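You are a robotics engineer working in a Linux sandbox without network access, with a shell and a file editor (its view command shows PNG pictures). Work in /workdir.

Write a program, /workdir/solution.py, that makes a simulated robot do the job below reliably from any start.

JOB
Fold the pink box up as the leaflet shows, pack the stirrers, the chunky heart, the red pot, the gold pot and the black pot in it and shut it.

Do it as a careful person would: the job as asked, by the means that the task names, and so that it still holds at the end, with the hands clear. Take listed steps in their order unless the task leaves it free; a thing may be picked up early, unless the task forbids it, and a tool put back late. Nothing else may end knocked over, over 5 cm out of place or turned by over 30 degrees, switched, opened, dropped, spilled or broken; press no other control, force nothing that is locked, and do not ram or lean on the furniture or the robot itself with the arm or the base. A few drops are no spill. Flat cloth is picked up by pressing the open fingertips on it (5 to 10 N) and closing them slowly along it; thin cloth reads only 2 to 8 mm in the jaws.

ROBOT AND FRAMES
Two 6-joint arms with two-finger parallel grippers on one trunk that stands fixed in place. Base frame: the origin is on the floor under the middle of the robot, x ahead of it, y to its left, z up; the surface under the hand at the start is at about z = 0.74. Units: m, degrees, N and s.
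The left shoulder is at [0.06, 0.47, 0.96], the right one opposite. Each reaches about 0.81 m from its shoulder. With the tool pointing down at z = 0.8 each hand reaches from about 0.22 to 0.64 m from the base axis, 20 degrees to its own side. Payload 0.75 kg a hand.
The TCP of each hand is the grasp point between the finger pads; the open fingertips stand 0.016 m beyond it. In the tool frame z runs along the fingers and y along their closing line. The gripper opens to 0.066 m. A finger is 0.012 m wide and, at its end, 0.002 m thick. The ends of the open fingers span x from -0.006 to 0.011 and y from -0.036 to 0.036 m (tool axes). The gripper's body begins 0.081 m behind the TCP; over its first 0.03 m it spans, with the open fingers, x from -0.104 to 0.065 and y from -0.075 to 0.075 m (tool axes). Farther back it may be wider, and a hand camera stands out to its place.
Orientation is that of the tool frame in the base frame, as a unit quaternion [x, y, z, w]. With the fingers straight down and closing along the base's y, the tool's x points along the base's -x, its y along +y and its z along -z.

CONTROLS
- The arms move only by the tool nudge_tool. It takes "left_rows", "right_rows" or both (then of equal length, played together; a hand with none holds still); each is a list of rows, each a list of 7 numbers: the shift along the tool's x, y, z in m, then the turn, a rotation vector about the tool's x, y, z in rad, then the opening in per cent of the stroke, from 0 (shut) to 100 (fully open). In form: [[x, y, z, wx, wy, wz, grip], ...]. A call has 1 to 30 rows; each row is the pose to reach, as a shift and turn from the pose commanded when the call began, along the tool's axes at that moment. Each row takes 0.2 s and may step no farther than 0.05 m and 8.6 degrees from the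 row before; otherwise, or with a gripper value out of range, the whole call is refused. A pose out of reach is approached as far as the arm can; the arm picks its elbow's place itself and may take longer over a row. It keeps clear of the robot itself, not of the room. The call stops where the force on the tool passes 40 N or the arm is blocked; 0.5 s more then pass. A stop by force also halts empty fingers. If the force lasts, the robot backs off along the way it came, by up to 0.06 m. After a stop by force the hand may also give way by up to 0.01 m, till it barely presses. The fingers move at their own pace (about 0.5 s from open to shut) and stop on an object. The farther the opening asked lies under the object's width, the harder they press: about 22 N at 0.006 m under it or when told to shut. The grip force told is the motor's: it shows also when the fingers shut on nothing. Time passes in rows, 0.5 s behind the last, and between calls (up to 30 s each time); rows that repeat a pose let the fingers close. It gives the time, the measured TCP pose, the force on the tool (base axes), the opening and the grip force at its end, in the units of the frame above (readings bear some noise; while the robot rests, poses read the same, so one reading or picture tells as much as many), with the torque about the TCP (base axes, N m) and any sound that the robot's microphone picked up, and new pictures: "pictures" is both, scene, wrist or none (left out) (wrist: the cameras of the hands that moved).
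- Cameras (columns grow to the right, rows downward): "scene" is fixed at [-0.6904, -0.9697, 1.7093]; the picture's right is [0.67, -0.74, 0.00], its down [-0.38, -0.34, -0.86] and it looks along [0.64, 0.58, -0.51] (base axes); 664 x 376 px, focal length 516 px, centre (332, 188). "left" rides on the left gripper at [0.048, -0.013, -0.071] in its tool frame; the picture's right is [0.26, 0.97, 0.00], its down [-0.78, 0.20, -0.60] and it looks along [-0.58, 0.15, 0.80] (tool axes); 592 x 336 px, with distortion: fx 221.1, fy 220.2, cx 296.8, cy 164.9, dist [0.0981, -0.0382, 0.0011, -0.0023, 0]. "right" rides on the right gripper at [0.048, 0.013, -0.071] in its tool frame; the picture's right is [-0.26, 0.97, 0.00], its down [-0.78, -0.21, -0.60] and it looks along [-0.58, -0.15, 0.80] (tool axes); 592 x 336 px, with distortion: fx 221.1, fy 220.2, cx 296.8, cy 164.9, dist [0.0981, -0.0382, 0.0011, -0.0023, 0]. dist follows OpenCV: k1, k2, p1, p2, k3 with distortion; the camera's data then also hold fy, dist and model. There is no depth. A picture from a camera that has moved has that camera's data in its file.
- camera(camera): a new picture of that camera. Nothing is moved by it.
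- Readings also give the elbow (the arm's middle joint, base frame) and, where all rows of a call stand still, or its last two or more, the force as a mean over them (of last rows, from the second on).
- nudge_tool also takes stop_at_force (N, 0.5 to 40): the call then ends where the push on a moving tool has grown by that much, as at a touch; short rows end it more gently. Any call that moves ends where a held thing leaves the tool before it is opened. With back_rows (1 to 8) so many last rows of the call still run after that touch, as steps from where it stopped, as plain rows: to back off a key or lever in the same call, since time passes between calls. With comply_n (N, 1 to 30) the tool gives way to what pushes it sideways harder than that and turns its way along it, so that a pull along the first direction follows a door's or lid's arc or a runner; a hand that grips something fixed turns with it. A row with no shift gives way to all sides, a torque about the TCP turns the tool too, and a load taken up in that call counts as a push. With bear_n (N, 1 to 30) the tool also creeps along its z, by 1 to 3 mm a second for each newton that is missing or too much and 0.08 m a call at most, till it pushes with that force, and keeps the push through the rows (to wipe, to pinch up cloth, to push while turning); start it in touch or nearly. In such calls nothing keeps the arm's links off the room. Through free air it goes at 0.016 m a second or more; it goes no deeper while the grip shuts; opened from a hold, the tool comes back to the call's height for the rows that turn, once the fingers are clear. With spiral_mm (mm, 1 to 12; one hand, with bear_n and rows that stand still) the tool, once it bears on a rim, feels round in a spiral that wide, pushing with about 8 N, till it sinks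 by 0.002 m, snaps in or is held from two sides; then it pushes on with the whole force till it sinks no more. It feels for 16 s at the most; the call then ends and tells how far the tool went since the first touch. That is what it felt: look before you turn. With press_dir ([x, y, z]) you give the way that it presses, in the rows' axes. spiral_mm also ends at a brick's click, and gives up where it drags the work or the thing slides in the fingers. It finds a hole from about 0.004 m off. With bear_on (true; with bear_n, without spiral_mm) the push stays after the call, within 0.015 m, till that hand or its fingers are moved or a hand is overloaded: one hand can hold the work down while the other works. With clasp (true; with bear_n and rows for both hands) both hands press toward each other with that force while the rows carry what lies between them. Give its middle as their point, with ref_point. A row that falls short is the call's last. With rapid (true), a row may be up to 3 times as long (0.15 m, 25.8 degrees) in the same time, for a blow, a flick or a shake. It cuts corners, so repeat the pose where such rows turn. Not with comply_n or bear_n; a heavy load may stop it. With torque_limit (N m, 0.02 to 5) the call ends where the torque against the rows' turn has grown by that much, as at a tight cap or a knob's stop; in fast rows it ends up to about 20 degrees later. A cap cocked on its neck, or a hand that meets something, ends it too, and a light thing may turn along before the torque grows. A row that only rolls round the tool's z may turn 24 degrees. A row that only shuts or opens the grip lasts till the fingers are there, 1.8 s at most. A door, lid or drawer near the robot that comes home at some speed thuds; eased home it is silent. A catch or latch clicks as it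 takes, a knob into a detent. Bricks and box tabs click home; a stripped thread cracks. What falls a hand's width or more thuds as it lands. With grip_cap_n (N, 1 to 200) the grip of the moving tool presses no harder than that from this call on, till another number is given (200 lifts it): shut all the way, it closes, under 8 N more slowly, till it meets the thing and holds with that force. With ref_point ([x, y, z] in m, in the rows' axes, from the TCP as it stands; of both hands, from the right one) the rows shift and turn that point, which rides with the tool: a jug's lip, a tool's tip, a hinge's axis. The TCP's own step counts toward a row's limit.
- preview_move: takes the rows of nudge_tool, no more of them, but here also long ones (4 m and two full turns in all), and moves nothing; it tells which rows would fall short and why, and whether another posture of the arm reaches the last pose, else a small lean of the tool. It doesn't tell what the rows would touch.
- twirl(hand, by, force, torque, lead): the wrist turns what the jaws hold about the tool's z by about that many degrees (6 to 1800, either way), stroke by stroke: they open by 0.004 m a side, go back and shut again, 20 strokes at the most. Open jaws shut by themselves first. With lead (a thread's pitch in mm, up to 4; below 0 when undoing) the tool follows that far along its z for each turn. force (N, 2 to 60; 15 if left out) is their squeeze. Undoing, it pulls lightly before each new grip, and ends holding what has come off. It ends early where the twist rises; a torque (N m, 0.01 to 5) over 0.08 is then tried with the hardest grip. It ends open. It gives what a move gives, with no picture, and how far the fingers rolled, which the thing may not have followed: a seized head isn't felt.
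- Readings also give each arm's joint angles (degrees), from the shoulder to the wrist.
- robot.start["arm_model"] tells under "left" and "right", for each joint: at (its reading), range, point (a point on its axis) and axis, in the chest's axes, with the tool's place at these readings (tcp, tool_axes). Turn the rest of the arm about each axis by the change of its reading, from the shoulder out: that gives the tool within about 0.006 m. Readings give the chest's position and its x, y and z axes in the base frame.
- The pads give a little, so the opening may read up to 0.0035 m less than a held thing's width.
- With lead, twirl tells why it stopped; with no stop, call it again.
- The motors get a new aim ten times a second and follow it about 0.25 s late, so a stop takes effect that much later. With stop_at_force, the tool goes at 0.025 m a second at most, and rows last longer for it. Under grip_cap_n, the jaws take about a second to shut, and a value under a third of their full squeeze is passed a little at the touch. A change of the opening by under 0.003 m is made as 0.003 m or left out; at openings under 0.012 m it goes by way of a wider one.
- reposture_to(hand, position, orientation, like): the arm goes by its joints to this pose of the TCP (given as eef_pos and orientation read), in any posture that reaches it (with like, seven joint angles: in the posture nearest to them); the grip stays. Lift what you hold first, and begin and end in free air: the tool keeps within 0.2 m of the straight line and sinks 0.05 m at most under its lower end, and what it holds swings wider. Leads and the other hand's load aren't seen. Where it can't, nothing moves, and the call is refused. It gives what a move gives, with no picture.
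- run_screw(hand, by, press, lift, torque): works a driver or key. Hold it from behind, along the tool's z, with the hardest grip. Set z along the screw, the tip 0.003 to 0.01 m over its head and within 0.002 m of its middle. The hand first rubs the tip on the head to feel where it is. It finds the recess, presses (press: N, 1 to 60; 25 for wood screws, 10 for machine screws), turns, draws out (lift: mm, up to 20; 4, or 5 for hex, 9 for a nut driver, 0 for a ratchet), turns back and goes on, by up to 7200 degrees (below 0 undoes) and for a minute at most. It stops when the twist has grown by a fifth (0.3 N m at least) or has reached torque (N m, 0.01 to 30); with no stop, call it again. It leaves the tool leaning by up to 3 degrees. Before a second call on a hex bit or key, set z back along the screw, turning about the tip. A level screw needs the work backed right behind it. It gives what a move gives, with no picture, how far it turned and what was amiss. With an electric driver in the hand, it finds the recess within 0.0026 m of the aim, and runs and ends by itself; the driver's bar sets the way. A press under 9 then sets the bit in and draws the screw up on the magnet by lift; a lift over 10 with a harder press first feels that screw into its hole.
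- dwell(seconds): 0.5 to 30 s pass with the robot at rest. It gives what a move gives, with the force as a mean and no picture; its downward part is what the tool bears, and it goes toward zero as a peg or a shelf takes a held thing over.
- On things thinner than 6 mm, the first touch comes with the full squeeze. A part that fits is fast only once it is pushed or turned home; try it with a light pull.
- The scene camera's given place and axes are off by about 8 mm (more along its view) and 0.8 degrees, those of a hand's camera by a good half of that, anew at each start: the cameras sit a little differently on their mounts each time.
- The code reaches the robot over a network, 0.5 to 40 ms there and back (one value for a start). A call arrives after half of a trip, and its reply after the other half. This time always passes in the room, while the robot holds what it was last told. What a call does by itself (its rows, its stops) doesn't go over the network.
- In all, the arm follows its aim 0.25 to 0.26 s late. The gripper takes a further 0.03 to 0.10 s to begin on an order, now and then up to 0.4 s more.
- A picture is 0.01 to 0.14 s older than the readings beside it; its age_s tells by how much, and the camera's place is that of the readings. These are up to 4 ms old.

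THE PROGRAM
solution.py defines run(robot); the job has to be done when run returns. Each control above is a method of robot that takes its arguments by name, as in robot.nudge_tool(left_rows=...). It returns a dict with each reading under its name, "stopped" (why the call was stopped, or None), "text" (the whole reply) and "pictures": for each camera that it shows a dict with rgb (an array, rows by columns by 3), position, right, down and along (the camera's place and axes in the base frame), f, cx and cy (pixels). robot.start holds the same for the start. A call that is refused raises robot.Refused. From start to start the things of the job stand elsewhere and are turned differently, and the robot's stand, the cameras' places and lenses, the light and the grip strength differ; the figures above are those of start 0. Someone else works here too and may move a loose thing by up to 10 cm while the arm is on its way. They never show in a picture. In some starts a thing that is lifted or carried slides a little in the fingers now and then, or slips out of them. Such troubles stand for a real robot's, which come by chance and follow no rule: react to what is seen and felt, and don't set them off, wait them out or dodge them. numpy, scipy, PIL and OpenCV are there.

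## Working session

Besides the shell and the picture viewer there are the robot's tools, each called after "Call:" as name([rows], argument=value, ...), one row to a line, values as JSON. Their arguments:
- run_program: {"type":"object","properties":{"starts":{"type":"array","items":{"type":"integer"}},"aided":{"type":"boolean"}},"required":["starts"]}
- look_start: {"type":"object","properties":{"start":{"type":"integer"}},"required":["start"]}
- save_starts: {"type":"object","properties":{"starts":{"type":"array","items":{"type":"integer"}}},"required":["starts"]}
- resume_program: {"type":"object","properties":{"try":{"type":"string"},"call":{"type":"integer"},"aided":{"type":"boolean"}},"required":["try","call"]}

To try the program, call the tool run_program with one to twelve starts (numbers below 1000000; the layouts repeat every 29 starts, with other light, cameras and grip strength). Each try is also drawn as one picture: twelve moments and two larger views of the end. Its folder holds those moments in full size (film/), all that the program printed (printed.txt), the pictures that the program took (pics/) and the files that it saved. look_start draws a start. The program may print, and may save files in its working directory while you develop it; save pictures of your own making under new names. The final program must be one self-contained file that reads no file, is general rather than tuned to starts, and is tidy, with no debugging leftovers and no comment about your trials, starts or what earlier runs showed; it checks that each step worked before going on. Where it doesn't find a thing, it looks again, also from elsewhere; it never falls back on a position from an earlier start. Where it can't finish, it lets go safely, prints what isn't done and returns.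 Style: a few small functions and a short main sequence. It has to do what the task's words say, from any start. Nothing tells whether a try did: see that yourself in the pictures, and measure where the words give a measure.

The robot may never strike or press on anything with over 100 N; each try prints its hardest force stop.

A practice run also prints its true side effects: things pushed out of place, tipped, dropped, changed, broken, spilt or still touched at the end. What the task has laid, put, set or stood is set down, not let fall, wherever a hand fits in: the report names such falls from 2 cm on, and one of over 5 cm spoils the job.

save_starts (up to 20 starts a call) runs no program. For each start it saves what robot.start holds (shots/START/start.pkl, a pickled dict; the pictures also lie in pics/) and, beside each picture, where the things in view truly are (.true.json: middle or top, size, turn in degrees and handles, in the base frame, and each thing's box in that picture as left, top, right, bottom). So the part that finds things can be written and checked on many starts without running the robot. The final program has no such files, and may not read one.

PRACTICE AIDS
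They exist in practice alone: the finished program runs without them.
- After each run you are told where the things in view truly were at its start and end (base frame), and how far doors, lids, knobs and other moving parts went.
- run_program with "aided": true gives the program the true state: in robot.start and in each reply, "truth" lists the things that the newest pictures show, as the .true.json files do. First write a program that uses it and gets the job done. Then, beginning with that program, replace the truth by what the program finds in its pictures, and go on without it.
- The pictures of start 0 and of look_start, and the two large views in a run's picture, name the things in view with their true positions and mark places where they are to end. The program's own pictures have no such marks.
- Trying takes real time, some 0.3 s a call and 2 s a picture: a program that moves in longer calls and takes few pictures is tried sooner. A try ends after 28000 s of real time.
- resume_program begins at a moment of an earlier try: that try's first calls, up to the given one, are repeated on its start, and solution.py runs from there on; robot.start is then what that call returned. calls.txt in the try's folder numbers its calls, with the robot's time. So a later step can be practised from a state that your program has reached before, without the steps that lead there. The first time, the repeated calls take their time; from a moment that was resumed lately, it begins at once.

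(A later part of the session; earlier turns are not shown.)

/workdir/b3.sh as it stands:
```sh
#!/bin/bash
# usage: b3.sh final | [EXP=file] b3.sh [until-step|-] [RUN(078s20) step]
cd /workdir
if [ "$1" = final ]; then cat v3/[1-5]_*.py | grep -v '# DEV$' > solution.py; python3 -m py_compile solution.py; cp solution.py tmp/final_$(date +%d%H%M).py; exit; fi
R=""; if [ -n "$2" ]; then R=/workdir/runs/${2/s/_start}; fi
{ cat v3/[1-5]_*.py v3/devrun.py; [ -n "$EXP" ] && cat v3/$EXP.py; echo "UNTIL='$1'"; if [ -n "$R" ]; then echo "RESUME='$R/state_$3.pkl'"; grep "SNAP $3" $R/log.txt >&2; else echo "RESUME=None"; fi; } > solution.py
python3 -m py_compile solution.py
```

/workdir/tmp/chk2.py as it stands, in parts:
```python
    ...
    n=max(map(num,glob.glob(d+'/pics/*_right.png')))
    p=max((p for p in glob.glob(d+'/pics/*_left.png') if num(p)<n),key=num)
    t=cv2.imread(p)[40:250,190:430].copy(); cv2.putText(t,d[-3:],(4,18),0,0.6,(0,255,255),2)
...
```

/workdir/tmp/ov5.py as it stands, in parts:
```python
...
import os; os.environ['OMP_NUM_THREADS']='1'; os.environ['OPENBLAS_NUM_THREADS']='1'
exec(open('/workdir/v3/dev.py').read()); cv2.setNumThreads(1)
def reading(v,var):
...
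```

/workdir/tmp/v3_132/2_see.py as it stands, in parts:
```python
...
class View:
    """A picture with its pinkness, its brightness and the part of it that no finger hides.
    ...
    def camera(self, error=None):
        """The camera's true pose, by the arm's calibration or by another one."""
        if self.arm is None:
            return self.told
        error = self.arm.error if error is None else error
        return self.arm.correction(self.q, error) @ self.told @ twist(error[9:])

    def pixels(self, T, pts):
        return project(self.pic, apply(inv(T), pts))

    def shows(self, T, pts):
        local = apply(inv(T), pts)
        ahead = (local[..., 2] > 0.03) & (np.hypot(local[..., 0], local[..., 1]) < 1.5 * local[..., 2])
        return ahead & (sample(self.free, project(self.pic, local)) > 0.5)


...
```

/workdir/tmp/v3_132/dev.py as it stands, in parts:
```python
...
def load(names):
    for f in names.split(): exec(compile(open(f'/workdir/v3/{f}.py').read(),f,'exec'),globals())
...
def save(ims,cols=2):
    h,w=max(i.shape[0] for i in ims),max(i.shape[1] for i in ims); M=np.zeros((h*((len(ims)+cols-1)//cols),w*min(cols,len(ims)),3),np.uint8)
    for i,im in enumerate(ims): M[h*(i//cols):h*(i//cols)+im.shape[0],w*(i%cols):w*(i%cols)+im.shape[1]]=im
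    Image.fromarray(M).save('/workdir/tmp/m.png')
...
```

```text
start 841019: the program ran to its end; ended at 1494 s after 754 calls; force stops 0; side effects: none; picture: runs/133_start841019/film.png
truly, at the start (base frame, m): pink box middle [0.397, -0.094, 0.741], turned 152.0 degrees; stirrers middle [0.526, 0.321, 0.748], turned 136.0 degrees; pink box inside top [0.396, -0.095, 0.743], turned 152.0 degrees; chunky heart middle [0.501, 0.216, 0.749], turned -38.0 degrees; red pot middle [0.421, 0.242, 0.755], turned 65.0 degrees; gold pot middle [0.396, 0.324, 0.755], turned -111.0 degrees; black pot middle [0.333, 0.239, 0.755], turned -169.0 degrees; pink box right side middle [0.289, -0.037, 0.741], turned to 0.0 degrees (shut 90.0, open 0.0); pink box right front ear middle [0.341, 0.063, 0.741], turned to -0.0 degrees (shut 90.0, open 0.0); pink box right back ear middle [0.237, -0.136, 0.741], turned to 0.0 degrees (shut 90.0, open 0.0); pink box front wall middle [0.449, 0.005, 0.741], turned to -0.0 degrees (shut 90.0, open 0.0); pink box wall top middle [0.463, 0.031, 0.741], turned to -0.0 degrees (shut 90.0, open 0.0); pink box inner wall middle [0.476, 0.056, 0.741], turned to -0.0 degrees (shut 90.0, open 0.0); pink box back wall middle [0.344, -0.193, 0.741], turned to -0.0 degrees (shut 90.0, open 0.0); pink box right lid wing middle [0.194, -0.238, 0.741], turned to 0.0 degrees (shut 90.0, open 0.0); pink box left side middle [0.505, -0.151, 0.741], turned to 0.0 degrees (shut 90.0, open 0.0)
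truly, at the end (base frame, m): pink box back wall middle [0.37, -0.154, 0.767], turned to 87.7 degrees (shut 90.0, open 0.0); pink box lid middle [0.37, -0.073, 0.789], turned to 94.6 degrees (shut 90.0, open 0.0); pink box wall top middle [0.371, 0.017, 0.793], turned to 88.1 degrees (shut 90.0, open 0.0); pink box right lid wing middle [0.279, -0.07, 0.769], turned to 92.7 degrees (shut 90.0, open 0.0); pink box right side middle [0.274, -0.066, 0.767], turned to 89.7 degrees (shut 90.0, open 0.0); pink box front wall middle [0.371, 0.021, 0.767], turned to 89.4 degrees (shut 90.0, open 0.0); pink box inner wall middle [0.371, 0.014, 0.768], turned to 91.1 degrees (shut 90.0, open 0.0); pink box left side middle [0.467, -0.067, 0.767], turned to 89.7 degrees (shut 90.0, open 0.0)
truly, parts that move: pink box right side turns from 90 (shut) to 0 (open) degrees: 0 at the start, 0 to 131.7 on the way, 89.7 at the end; pink box right front ear turns from 90 (shut) to 0 (open) degrees: -0 at the start, -0.2 to 147.8 on the way, 89.6 at the end; pink box right back ear turns from 90 (shut) to 0 (open) degrees: 0 at the start, 0 to 148.4 on the way, 89.5 at the end; pink box front wall turns from 90 (shut) to 0 (open) degrees: -0 at the start, -1.2 to 90.8 on the way, 89.4 at the end; pink box wall top turns from 90 (shut) to 0 (open) degrees: -0 at the start, -0.4 to 91.9 on the way, 88.1 at the end; pink box inner wall turns from 90 (shut) to 0 (open) degrees: -0 at the start, -0.7 to 110.5 on the way, 91.1 at the end; pink box back wall turns from 90 (shut) to 0 (open) degrees: -0 at the start, -1.3 to 90.5 on the way, 87.7 at the end; pink box right lid wing turns from 90 (shut) to 0 (open) degrees: 0 at the start, 0 to 155.6 on the way, 92.7 at the end

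start 870020: the program ran to its end; ended at 1478 s after 764 calls; force stops 0; side effects: none; picture: runs/133_start870020/film.png
truly, at the start (base frame, m): pink box middle [0.382, -0.135, 0.741], turned 173.0 degrees; stirrers middle [0.476, 0.176, 0.748], turned -93.0 degrees; pink box inside top [0.382, -0.136, 0.743], turned 173.0 degrees; chunky heart middle [0.579, 0.203, 0.749], turned -89.0 degrees; red pot middle [0.386, 0.18, 0.755], turned -136.0 degrees; gold pot middle [0.303, 0.199, 0.755], turned -81.0 degrees; black pot middle [0.461, 0.333, 0.755], turned 150.0 degrees; pink box right front ear middle [0.276, -0.008, 0.741], turned to -0.0 degrees (shut 90.0, open 0.0); pink box right side middle [0.261, -0.119, 0.741], turned to 0.0 degrees (shut 90.0, open 0.0); pink box front wall middle [0.397, -0.023, 0.741], turned to -0.0 degrees (shut 90.0, open 0.0); pink box wall top middle [0.4, 0.005, 0.741], turned to -0.0 degrees (shut 90.0, open 0.0); pink box inner wall middle [0.404, 0.033, 0.741], turned to -0.0 degrees (shut 90.0, open 0.0); pink box right back ear middle [0.247, -0.23, 0.741], turned to 0.0 degrees (shut 90.0, open 0.0); pink box back wall middle [0.368, -0.246, 0.741], turned to -0.0 degrees (shut 90.0, open 0.0); pink box left front ear middle [0.518, -0.038, 0.741], turned to -0.0 degrees (shut 90.0, open 0.0); pink box left side middle [0.504, -0.15, 0.741], turned to 0.0 degrees (shut 90.0, open 0.0)
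truly, at the end (base frame, m): pink box middle [0.375, -0.07, 0.741], turned 179.0 degrees; pink box back wall middle [0.373, -0.157, 0.767], turned to 87.7 degrees (shut 90.0, open 0.0); pink box lid middle [0.374, -0.077, 0.789], turned to 94.6 degrees (shut 90.0, open 0.0); pink box wall top middle [0.376, 0.014, 0.793], turned to 88.9 degrees (shut 90.0, open 0.0); pink box right lid wing middle [0.284, -0.073, 0.769], turned to 93.5 degrees (shut 90.0, open 0.0); pink box right side middle [0.278, -0.068, 0.767], turned to 89.7 degrees (shut 90.0, open 0.0); pink box front wall middle [0.376, 0.017, 0.767], turned to 89.4 degrees (shut 90.0, open 0.0); pink box inner wall middle [0.376, 0.01, 0.768], turned to 90.3 degrees (shut 90.0, open 0.0); pink box left side middle [0.471, -0.071, 0.767], turned to 89.7 degrees (shut 90.0, open 0.0)
truly, parts that move: pink box right front ear turns from 90 (shut) to 0 (open) degrees: -0 at the start, -0.4 to 148.4 on the way, 89.6 at the end; pink box right side turns from 90 (shut) to 0 (open) degrees: 0 at the start, 0 to 127.7 on the way, 89.7 at the end; pink box front wall turns from 90 (shut) to 0 (open) degrees: -0 at the start, -1.6 to 90.8 on the way, 89.4 at the end; pink box wall top turns from 90 (shut) to 0 (open) degrees: -0 at the start, -0.5 to 92.3 on the way, 88.9 at the end; pink box inner wall turns from 90 (shut) to 0 (open) degrees: -0 at the start, -0.9 to 109.9 on the way, 90.3 at the end; pink box right back ear turns from 90 (shut) to 0 (open) degrees: 0 at the start, 0 to 148.4 on the way, 89.5 at the end; pink box back wall turns from 90 (shut) to 0 (open) degrees: -0 at the start, -1 to 90.5 on the way, 87.7 at the end; pink box left front ear turns from 90 (shut) to 0 (open) degrees: -0 at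 the start, -13.8 to 146.7 on the way, 89.6 at the end
```

```bash
cd /workdir && cat tmp/o1.txt tmp/o2.txt; ls runs/133_start551009/pics | grep png | tail -42 | tr '\n' ' '; echo; tail -30 runs/133_start551009/calls.txt | cut -c1-200
```

```text
cur 0.66 126s208 76 share 0.828 min 0.69 <.6: 0 err med 0.49 [] 64s
cur 0.66 126s210 74 share 0.832 min 0.72 <.6: 0 err med 0.48 [] 34s
cur 0.66 126s213 69 share 0.806 min 0.63 <.6: 0 err med 0.48 [] 38s
126s208 136 0.0 stir 72 81 72 67 78|gold 59 88 89 94 95 86|chun 92 93 94 91|red  92 94 95 91|blac 81 85 83 86
126s208 136 92.0 stir 72 81 72 67 78|gold 59 87 88 94 94 85|chun 92 93 94 91|red  92 94 94 91|blac 81 85 84 86
126s210 142 0.0 stir 83 81 76 66 76|chun 91 88 72 88|red  91 69 66 91|gold 89 95 96 84|blac 83 88 88 81
126s210 142 92.0 stir 83 81 76 66 76|chun 91 89 72 89|red  91 68 64 91|gold 89 95 96 84|blac 84 88 89 82
126s212 144 0.0 stir 78 84 76 80 75 65 78|chun 54 92 90 93 81 90|red  94 95 95 89|gold 90 42 40 84|blac 72 81 77 82
126s212 144 92.0 stir 78 83 76 80 75 65 78|chun 54 92 90 94 81 90|red  94 95 95 89|gold 90 39 37 83|blac 73 82 78 84
828_left.png 830_left.png 832_left.png 839_left.png 841_left.png 843_left.png 845_left.png 847_left.png 849_left.png 851_left.png 853_left.png 855_left.png 857_left.png 859_left.png 862_left.png 864_left.png 866_left.png 868_left.png 870_left.png 872_left.png 874_left.png 876_left.png 878_left.png 880_left.png 882_left.png 884_left.png 886_left.png 888_left.png 890_left.png 892_left.png 894_left.png 896_left.png 898_left.png 900_left.png 903_left.png 905_left.png 907_left.png 909_left.png 911_left.png 913_left.png 915_left.png 917_left.png 
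830 1565.3 s camera
831 1569.3 s nudge_tool
832 1569.3 s camera
833 1572.1 s nudge_tool
834 1572.1 s camera
835 1576.4 s nudge_tool
836 1576.5 s camera
837 1579.1 s nudge_tool
838 1579.2 s camera
839 1582.0 s nudge_tool
840 1582.0 s camera
841 1586.4 s nudge_tool
842 1586.4 s camera
843 1589.2 s nudge_tool
844 1589.2 s camera
845 1593.6 s nudge_tool
846 1593.6 s camera
847 1598.0 s nudge_tool
848 1598.0 s camera
849 1602.5 s nudge_tool
850 1602.5 s camera
851 1606.9 s nudge_tool
852 1606.9 s camera
853 1611.3 s nudge_tool
854 1611.3 s camera
855 1612.7 s reposture_to
856 1613.5 s reposture_to
857 1614.4 s nudge_tool
858 1615.3 s nudge_tool
859 1617.5 s nudge_tool
```

View /workdir/runs/133_start551009/film.png

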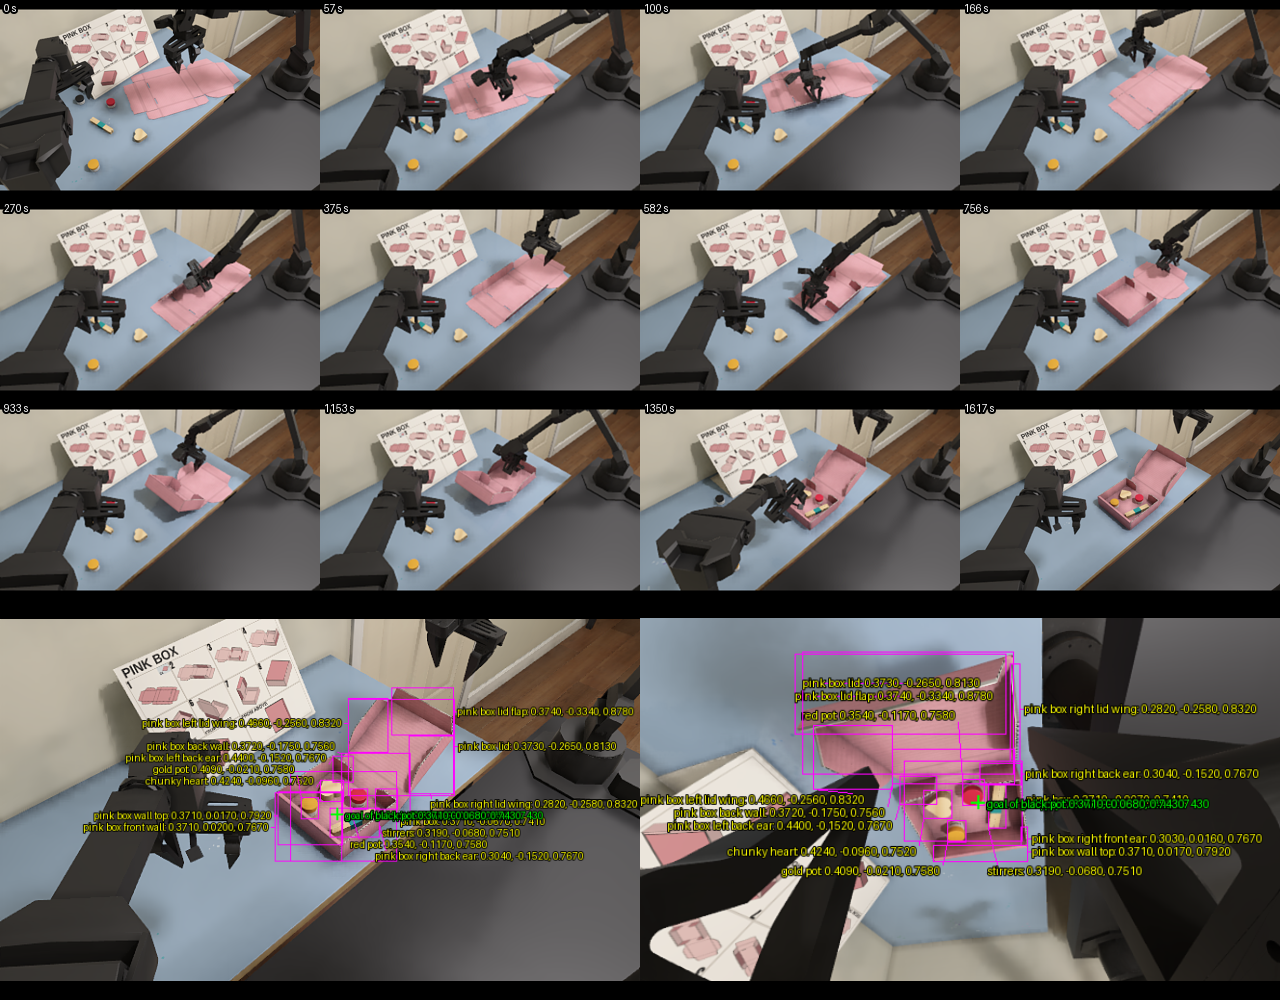

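```bash
cd /workdir && cat > tmp/bp1.py <<'E'
exec(open('/workdir/v3/dev.py').read())
d='/workdir/runs/133_start551009/pics/'
fs=sorted(glob.glob(d+'*_left.png')); ims=[]
for f in fs:
    n=int(os.path.basename(f)[:3])
    if n<700: continue
    j=json.load(open(f[:-4]+'.json')); j['rgb']=np.array(Image.open(f).convert('RGB'))
    v=View(j); uv=v.pixels(v.camera(),np.array([[0.653,0.201,0.76]]))[0]
    ok=v.shows(v.camera(),np.array([[0.653,0.201,0.76]]))[0]
    if ok and n<890:
        im=j['rgb'].copy(); cv2.circle(im,tuple(uv.astype(int)),26,(255,255,0),1); cv2.putText(im,str(n),(5,25),0,0.9,(255,255,0),2); ims.append(im); print(n,end=' ')
save([cv2.resize(i,None,fx=.75,fy=.75) for i in ims[:15]],3)
E
python3 tmp/bp1.py
```

```text
703 705 707 709 711 713 715 717 719 729 733 735 750 754 756 758 760 770 775 777 791 793 795 797 799 801 807 809 811 813 816 818 820 822 824 826 830 832 839 841 843 845 847 849 851 855 857 859 862 864 866 868 872 874 876 880 884 888 
```

View /workdir/tmp/m.png

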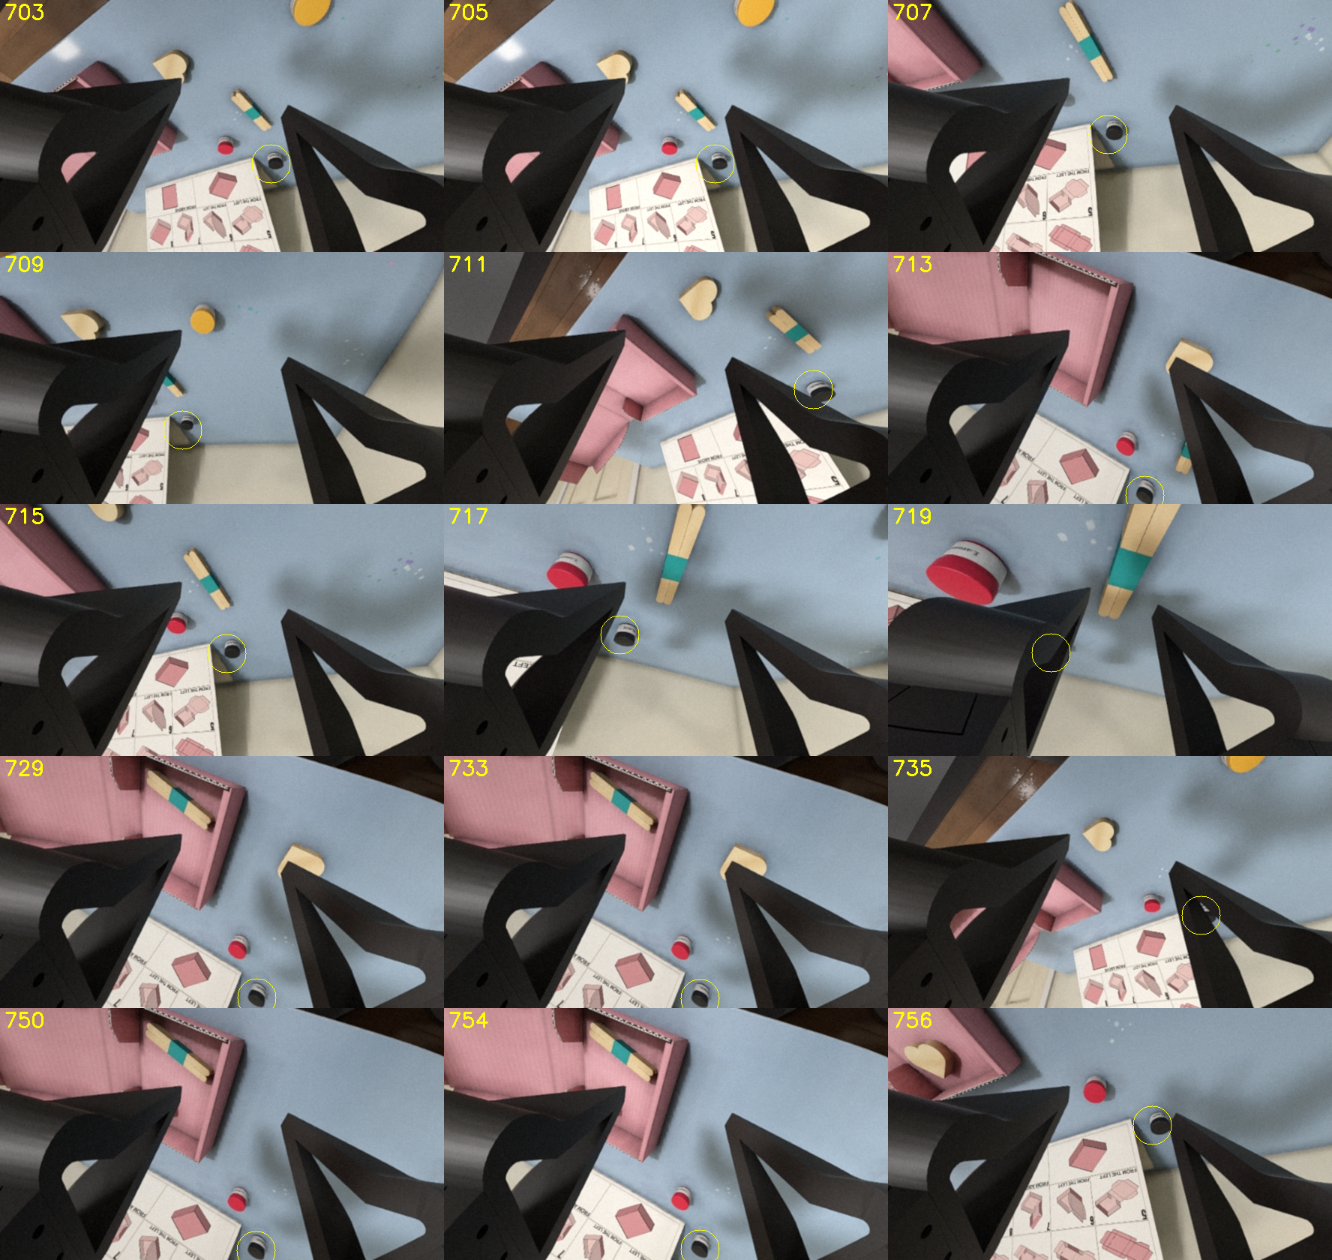

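```bash
cd /workdir && sed -i 's/if n<700: continue/if n<790: continue/; s/if ok and n<890:/if n<853:/; s/ims\[:15\]\],3/ims[:28]],4/; s/fx=.75,fy=.75/fx=.6,fy=.6/' tmp/bp1.py && python3 tmp/bp1.py; sed -n '735,800p' runs/133_start551009/calls.txt | awk '{printf "%s:%s ", $1, substr($4,1,3)}'
```

```text
791 793 795 797 799 801 807 809 811 813 816 818 820 822 824 826 828 830 832 839 841 843 845 847 849 851 735:cam 736:nud 737:cam 738:nud 739:cam 740:nud 741:cam 742:nud 743:nud 744:nud 745:nud 746:nud 747:cam 748:nud 749:cam 750:nud 751:cam 752:nud 753:cam 754:nud 755:cam 756:nud 757:cam 758:nud 759:cam 760:nud 761:cam 762:nud 763:cam 764:nud 765:cam 766:nud 767:cam 768:nud 769:cam 770:nud 771:cam 772:rep 773:rep 774:nud 775:nud 776:nud 777:nud 778:cam 779:nud 780:cam 781:nud 782:cam 783:nud 784:cam 785:nud 786:cam 787:nud 788:cam 789:nud 790:cam 791:nud 792:cam 793:nud 794:cam 795:nud 796:cam 797:nud 798:cam 799:nud 800:cam 
```

View /workdir/tmp/m.png

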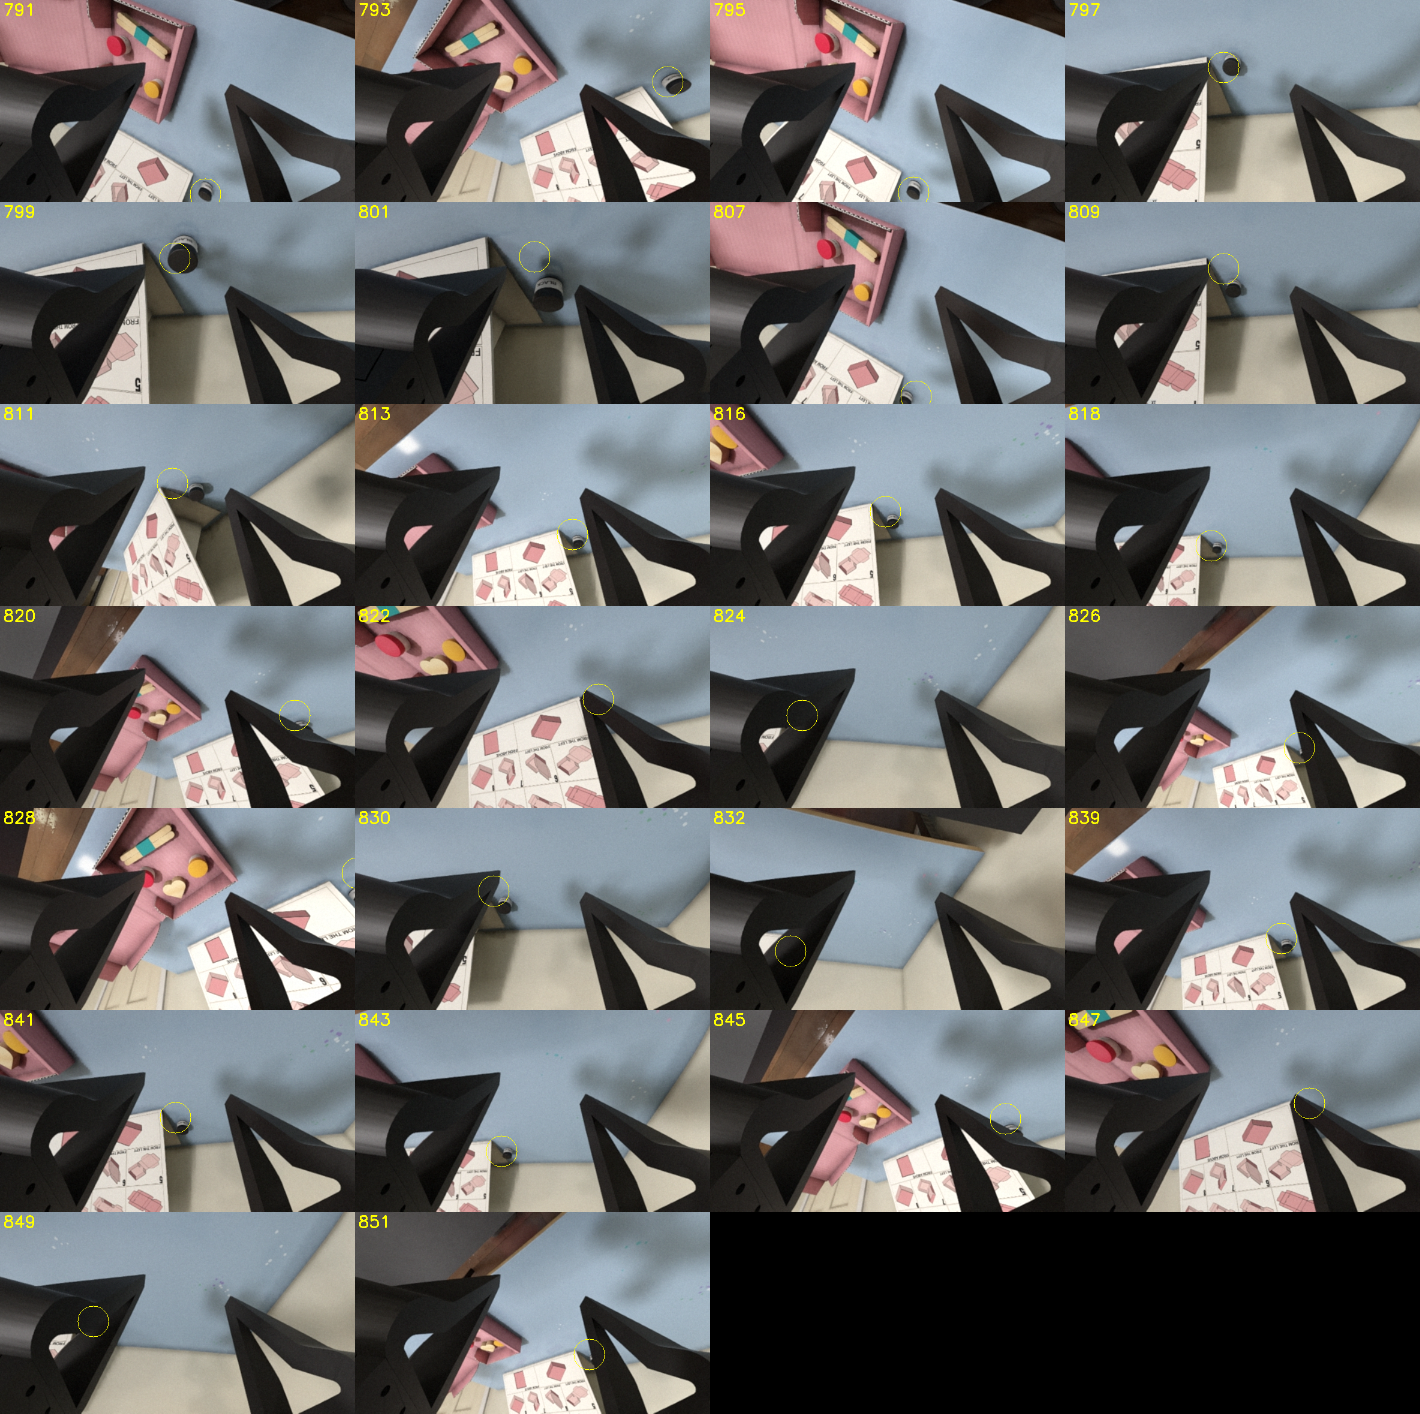

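```bash
cd /workdir; ./b3.sh - && echo built
```

```text
built
```

Call:
run_program(starts=[551009], aided=true)

```text
start 551009: the program ran to its end; ended at 1520 s after 799 calls; force stops 0; side effects: none; picture: runs/134_start551009/film.png
truly, at the start (base frame, m): pink box middle [0.447, -0.141, 0.741], turned 158.0 degrees; stirrers middle [0.477, 0.207, 0.748], turned 13.0 degrees; pink box inside top [0.446, -0.142, 0.743], turned 158.0 degrees; chunky heart middle [0.331, 0.122, 0.749], turned -47.0 degrees; red pot middle [0.543, 0.114, 0.755], turned 64.0 degrees; gold pot middle [0.345, 0.326, 0.755], turned 81.0 degrees; black pot middle [0.653, 0.201, 0.755], turned -97.0 degrees; pink box right side middle [0.333, -0.094, 0.741], turned to 0.0 degrees (shut 90.0, open 0.0); pink box right front ear middle [0.376, 0.01, 0.741], turned to -0.0 degrees (shut 90.0, open 0.0); pink box right back ear middle [0.291, -0.198, 0.741], turned to 0.0 degrees (shut 90.0, open 0.0); pink box front wall middle [0.489, -0.037, 0.741], turned to -0.0 degrees (shut 90.0, open 0.0); pink box inner wall middle [0.511, 0.016, 0.741], turned to -0.0 degrees (shut 90.0, open 0.0); pink box wall top middle [0.5, -0.01, 0.741], turned to -0.0 degrees (shut 90.0, open 0.0); pink box back wall middle [0.404, -0.245, 0.741], turned to -0.0 degrees (shut 90.0, open 0.0); pink box right lid wing middle [0.259, -0.304, 0.741], turned to 0.0 degrees (shut 90.0, open 0.0); pink box lid middle [0.364, -0.344, 0.741], turned to 0.0 degrees (shut 90.0, open 0.0)
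truly, at the end (base frame, m): pink box back wall middle [0.373, -0.151, 0.767], turned to 87.7 degrees (shut 90.0, open 0.0); pink box lid middle [0.372, -0.07, 0.789], turned to 94.6 degrees (shut 90.0, open 0.0); pink box wall top middle [0.371, 0.02, 0.792], turned to 90.8 degrees (shut 90.0, open 0.0); pink box right lid wing middle [0.281, -0.069, 0.769], turned to 93.0 degrees (shut 90.0, open 0.0); pink box right side middle [0.276, -0.064, 0.767], turned to 89.7 degrees (shut 90.0, open 0.0); pink box front wall middle [0.371, 0.024, 0.767], turned to 89.5 degrees (shut 90.0, open 0.0); pink box inner wall middle [0.371, 0.017, 0.767], turned to 88.9 degrees (shut 90.0, open 0.0); pink box left side middle [0.469, -0.062, 0.767], turned to 89.7 degrees (shut 90.0, open 0.0)
truly, parts that move: pink box right side turns from 90 (shut) to 0 (open) degrees: 0 at the start, 0 to 130.1 on the way, 89.7 at the end; pink box right front ear turns from 90 (shut) to 0 (open) degrees: -0 at the start, -0.5 to 147.5 on the way, 89.6 at the end; pink box right back ear turns from 90 (shut) to 0 (open) degrees: 0 at the start, 0 to 148.3 on the way, 89.5 at the end; pink box front wall turns from 90 (shut) to 0 (open) degrees: -0 at the start, -1.8 to 92.9 on the way, 89.5 at the end; pink box inner wall turns from 90 (shut) to 0 (open) degrees: -0 at the start, -1 to 109.6 on the way, 88.9 at the end; pink box wall top turns from 90 (shut) to 0 (open) degrees: -0 at the start, -0.3 to 93.9 on the way, 90.8 at the end; pink box back wall turns from 90 (shut) to 0 (open) degrees: -0 at the start, -0.3 to 90.5 on the way, 87.7 at the end; pink box right lid wing turns from 90 (shut) to 0 (open) degrees: 0 at the start, 0 to 155.8 on the way, 93 at the end
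ended
```

```bash
cd /workdir && ls && wc -l v3/*.py tmp/final_133.py
```

```text
__pycache__
b2.sh
b3.sh
base_torque.py
build.sh
clear.py
dev.py
fit0.py
fit1.py
fit2.py
fit3.py
fit4.py
fit5.py
fit6.py
fit7.py
hist.py
last.sh
mont.py
old
pics
roll.sh
runs
shots
solution.py
src
start0
sum.sh
tmp
v2
v3
   422 v3/1_arms.py
   476 v3/2_see.py
   437 v3/3_fold.py
   255 v3/4_pack.py
   163 v3/5_shut.py
    70 v3/dev.py
   118 v3/devrun.py
    11 v3/e_drop.py
     9 v3/e_end.py
    10 v3/e_miss.py
    14 v3/e_peek.py
     2 v3/e_text.py
     5 v3/e_wing.py
    25 v3/xtuck.py
     4 v3/xweak.py
  1727 tmp/final_133.py
  3748 total
```

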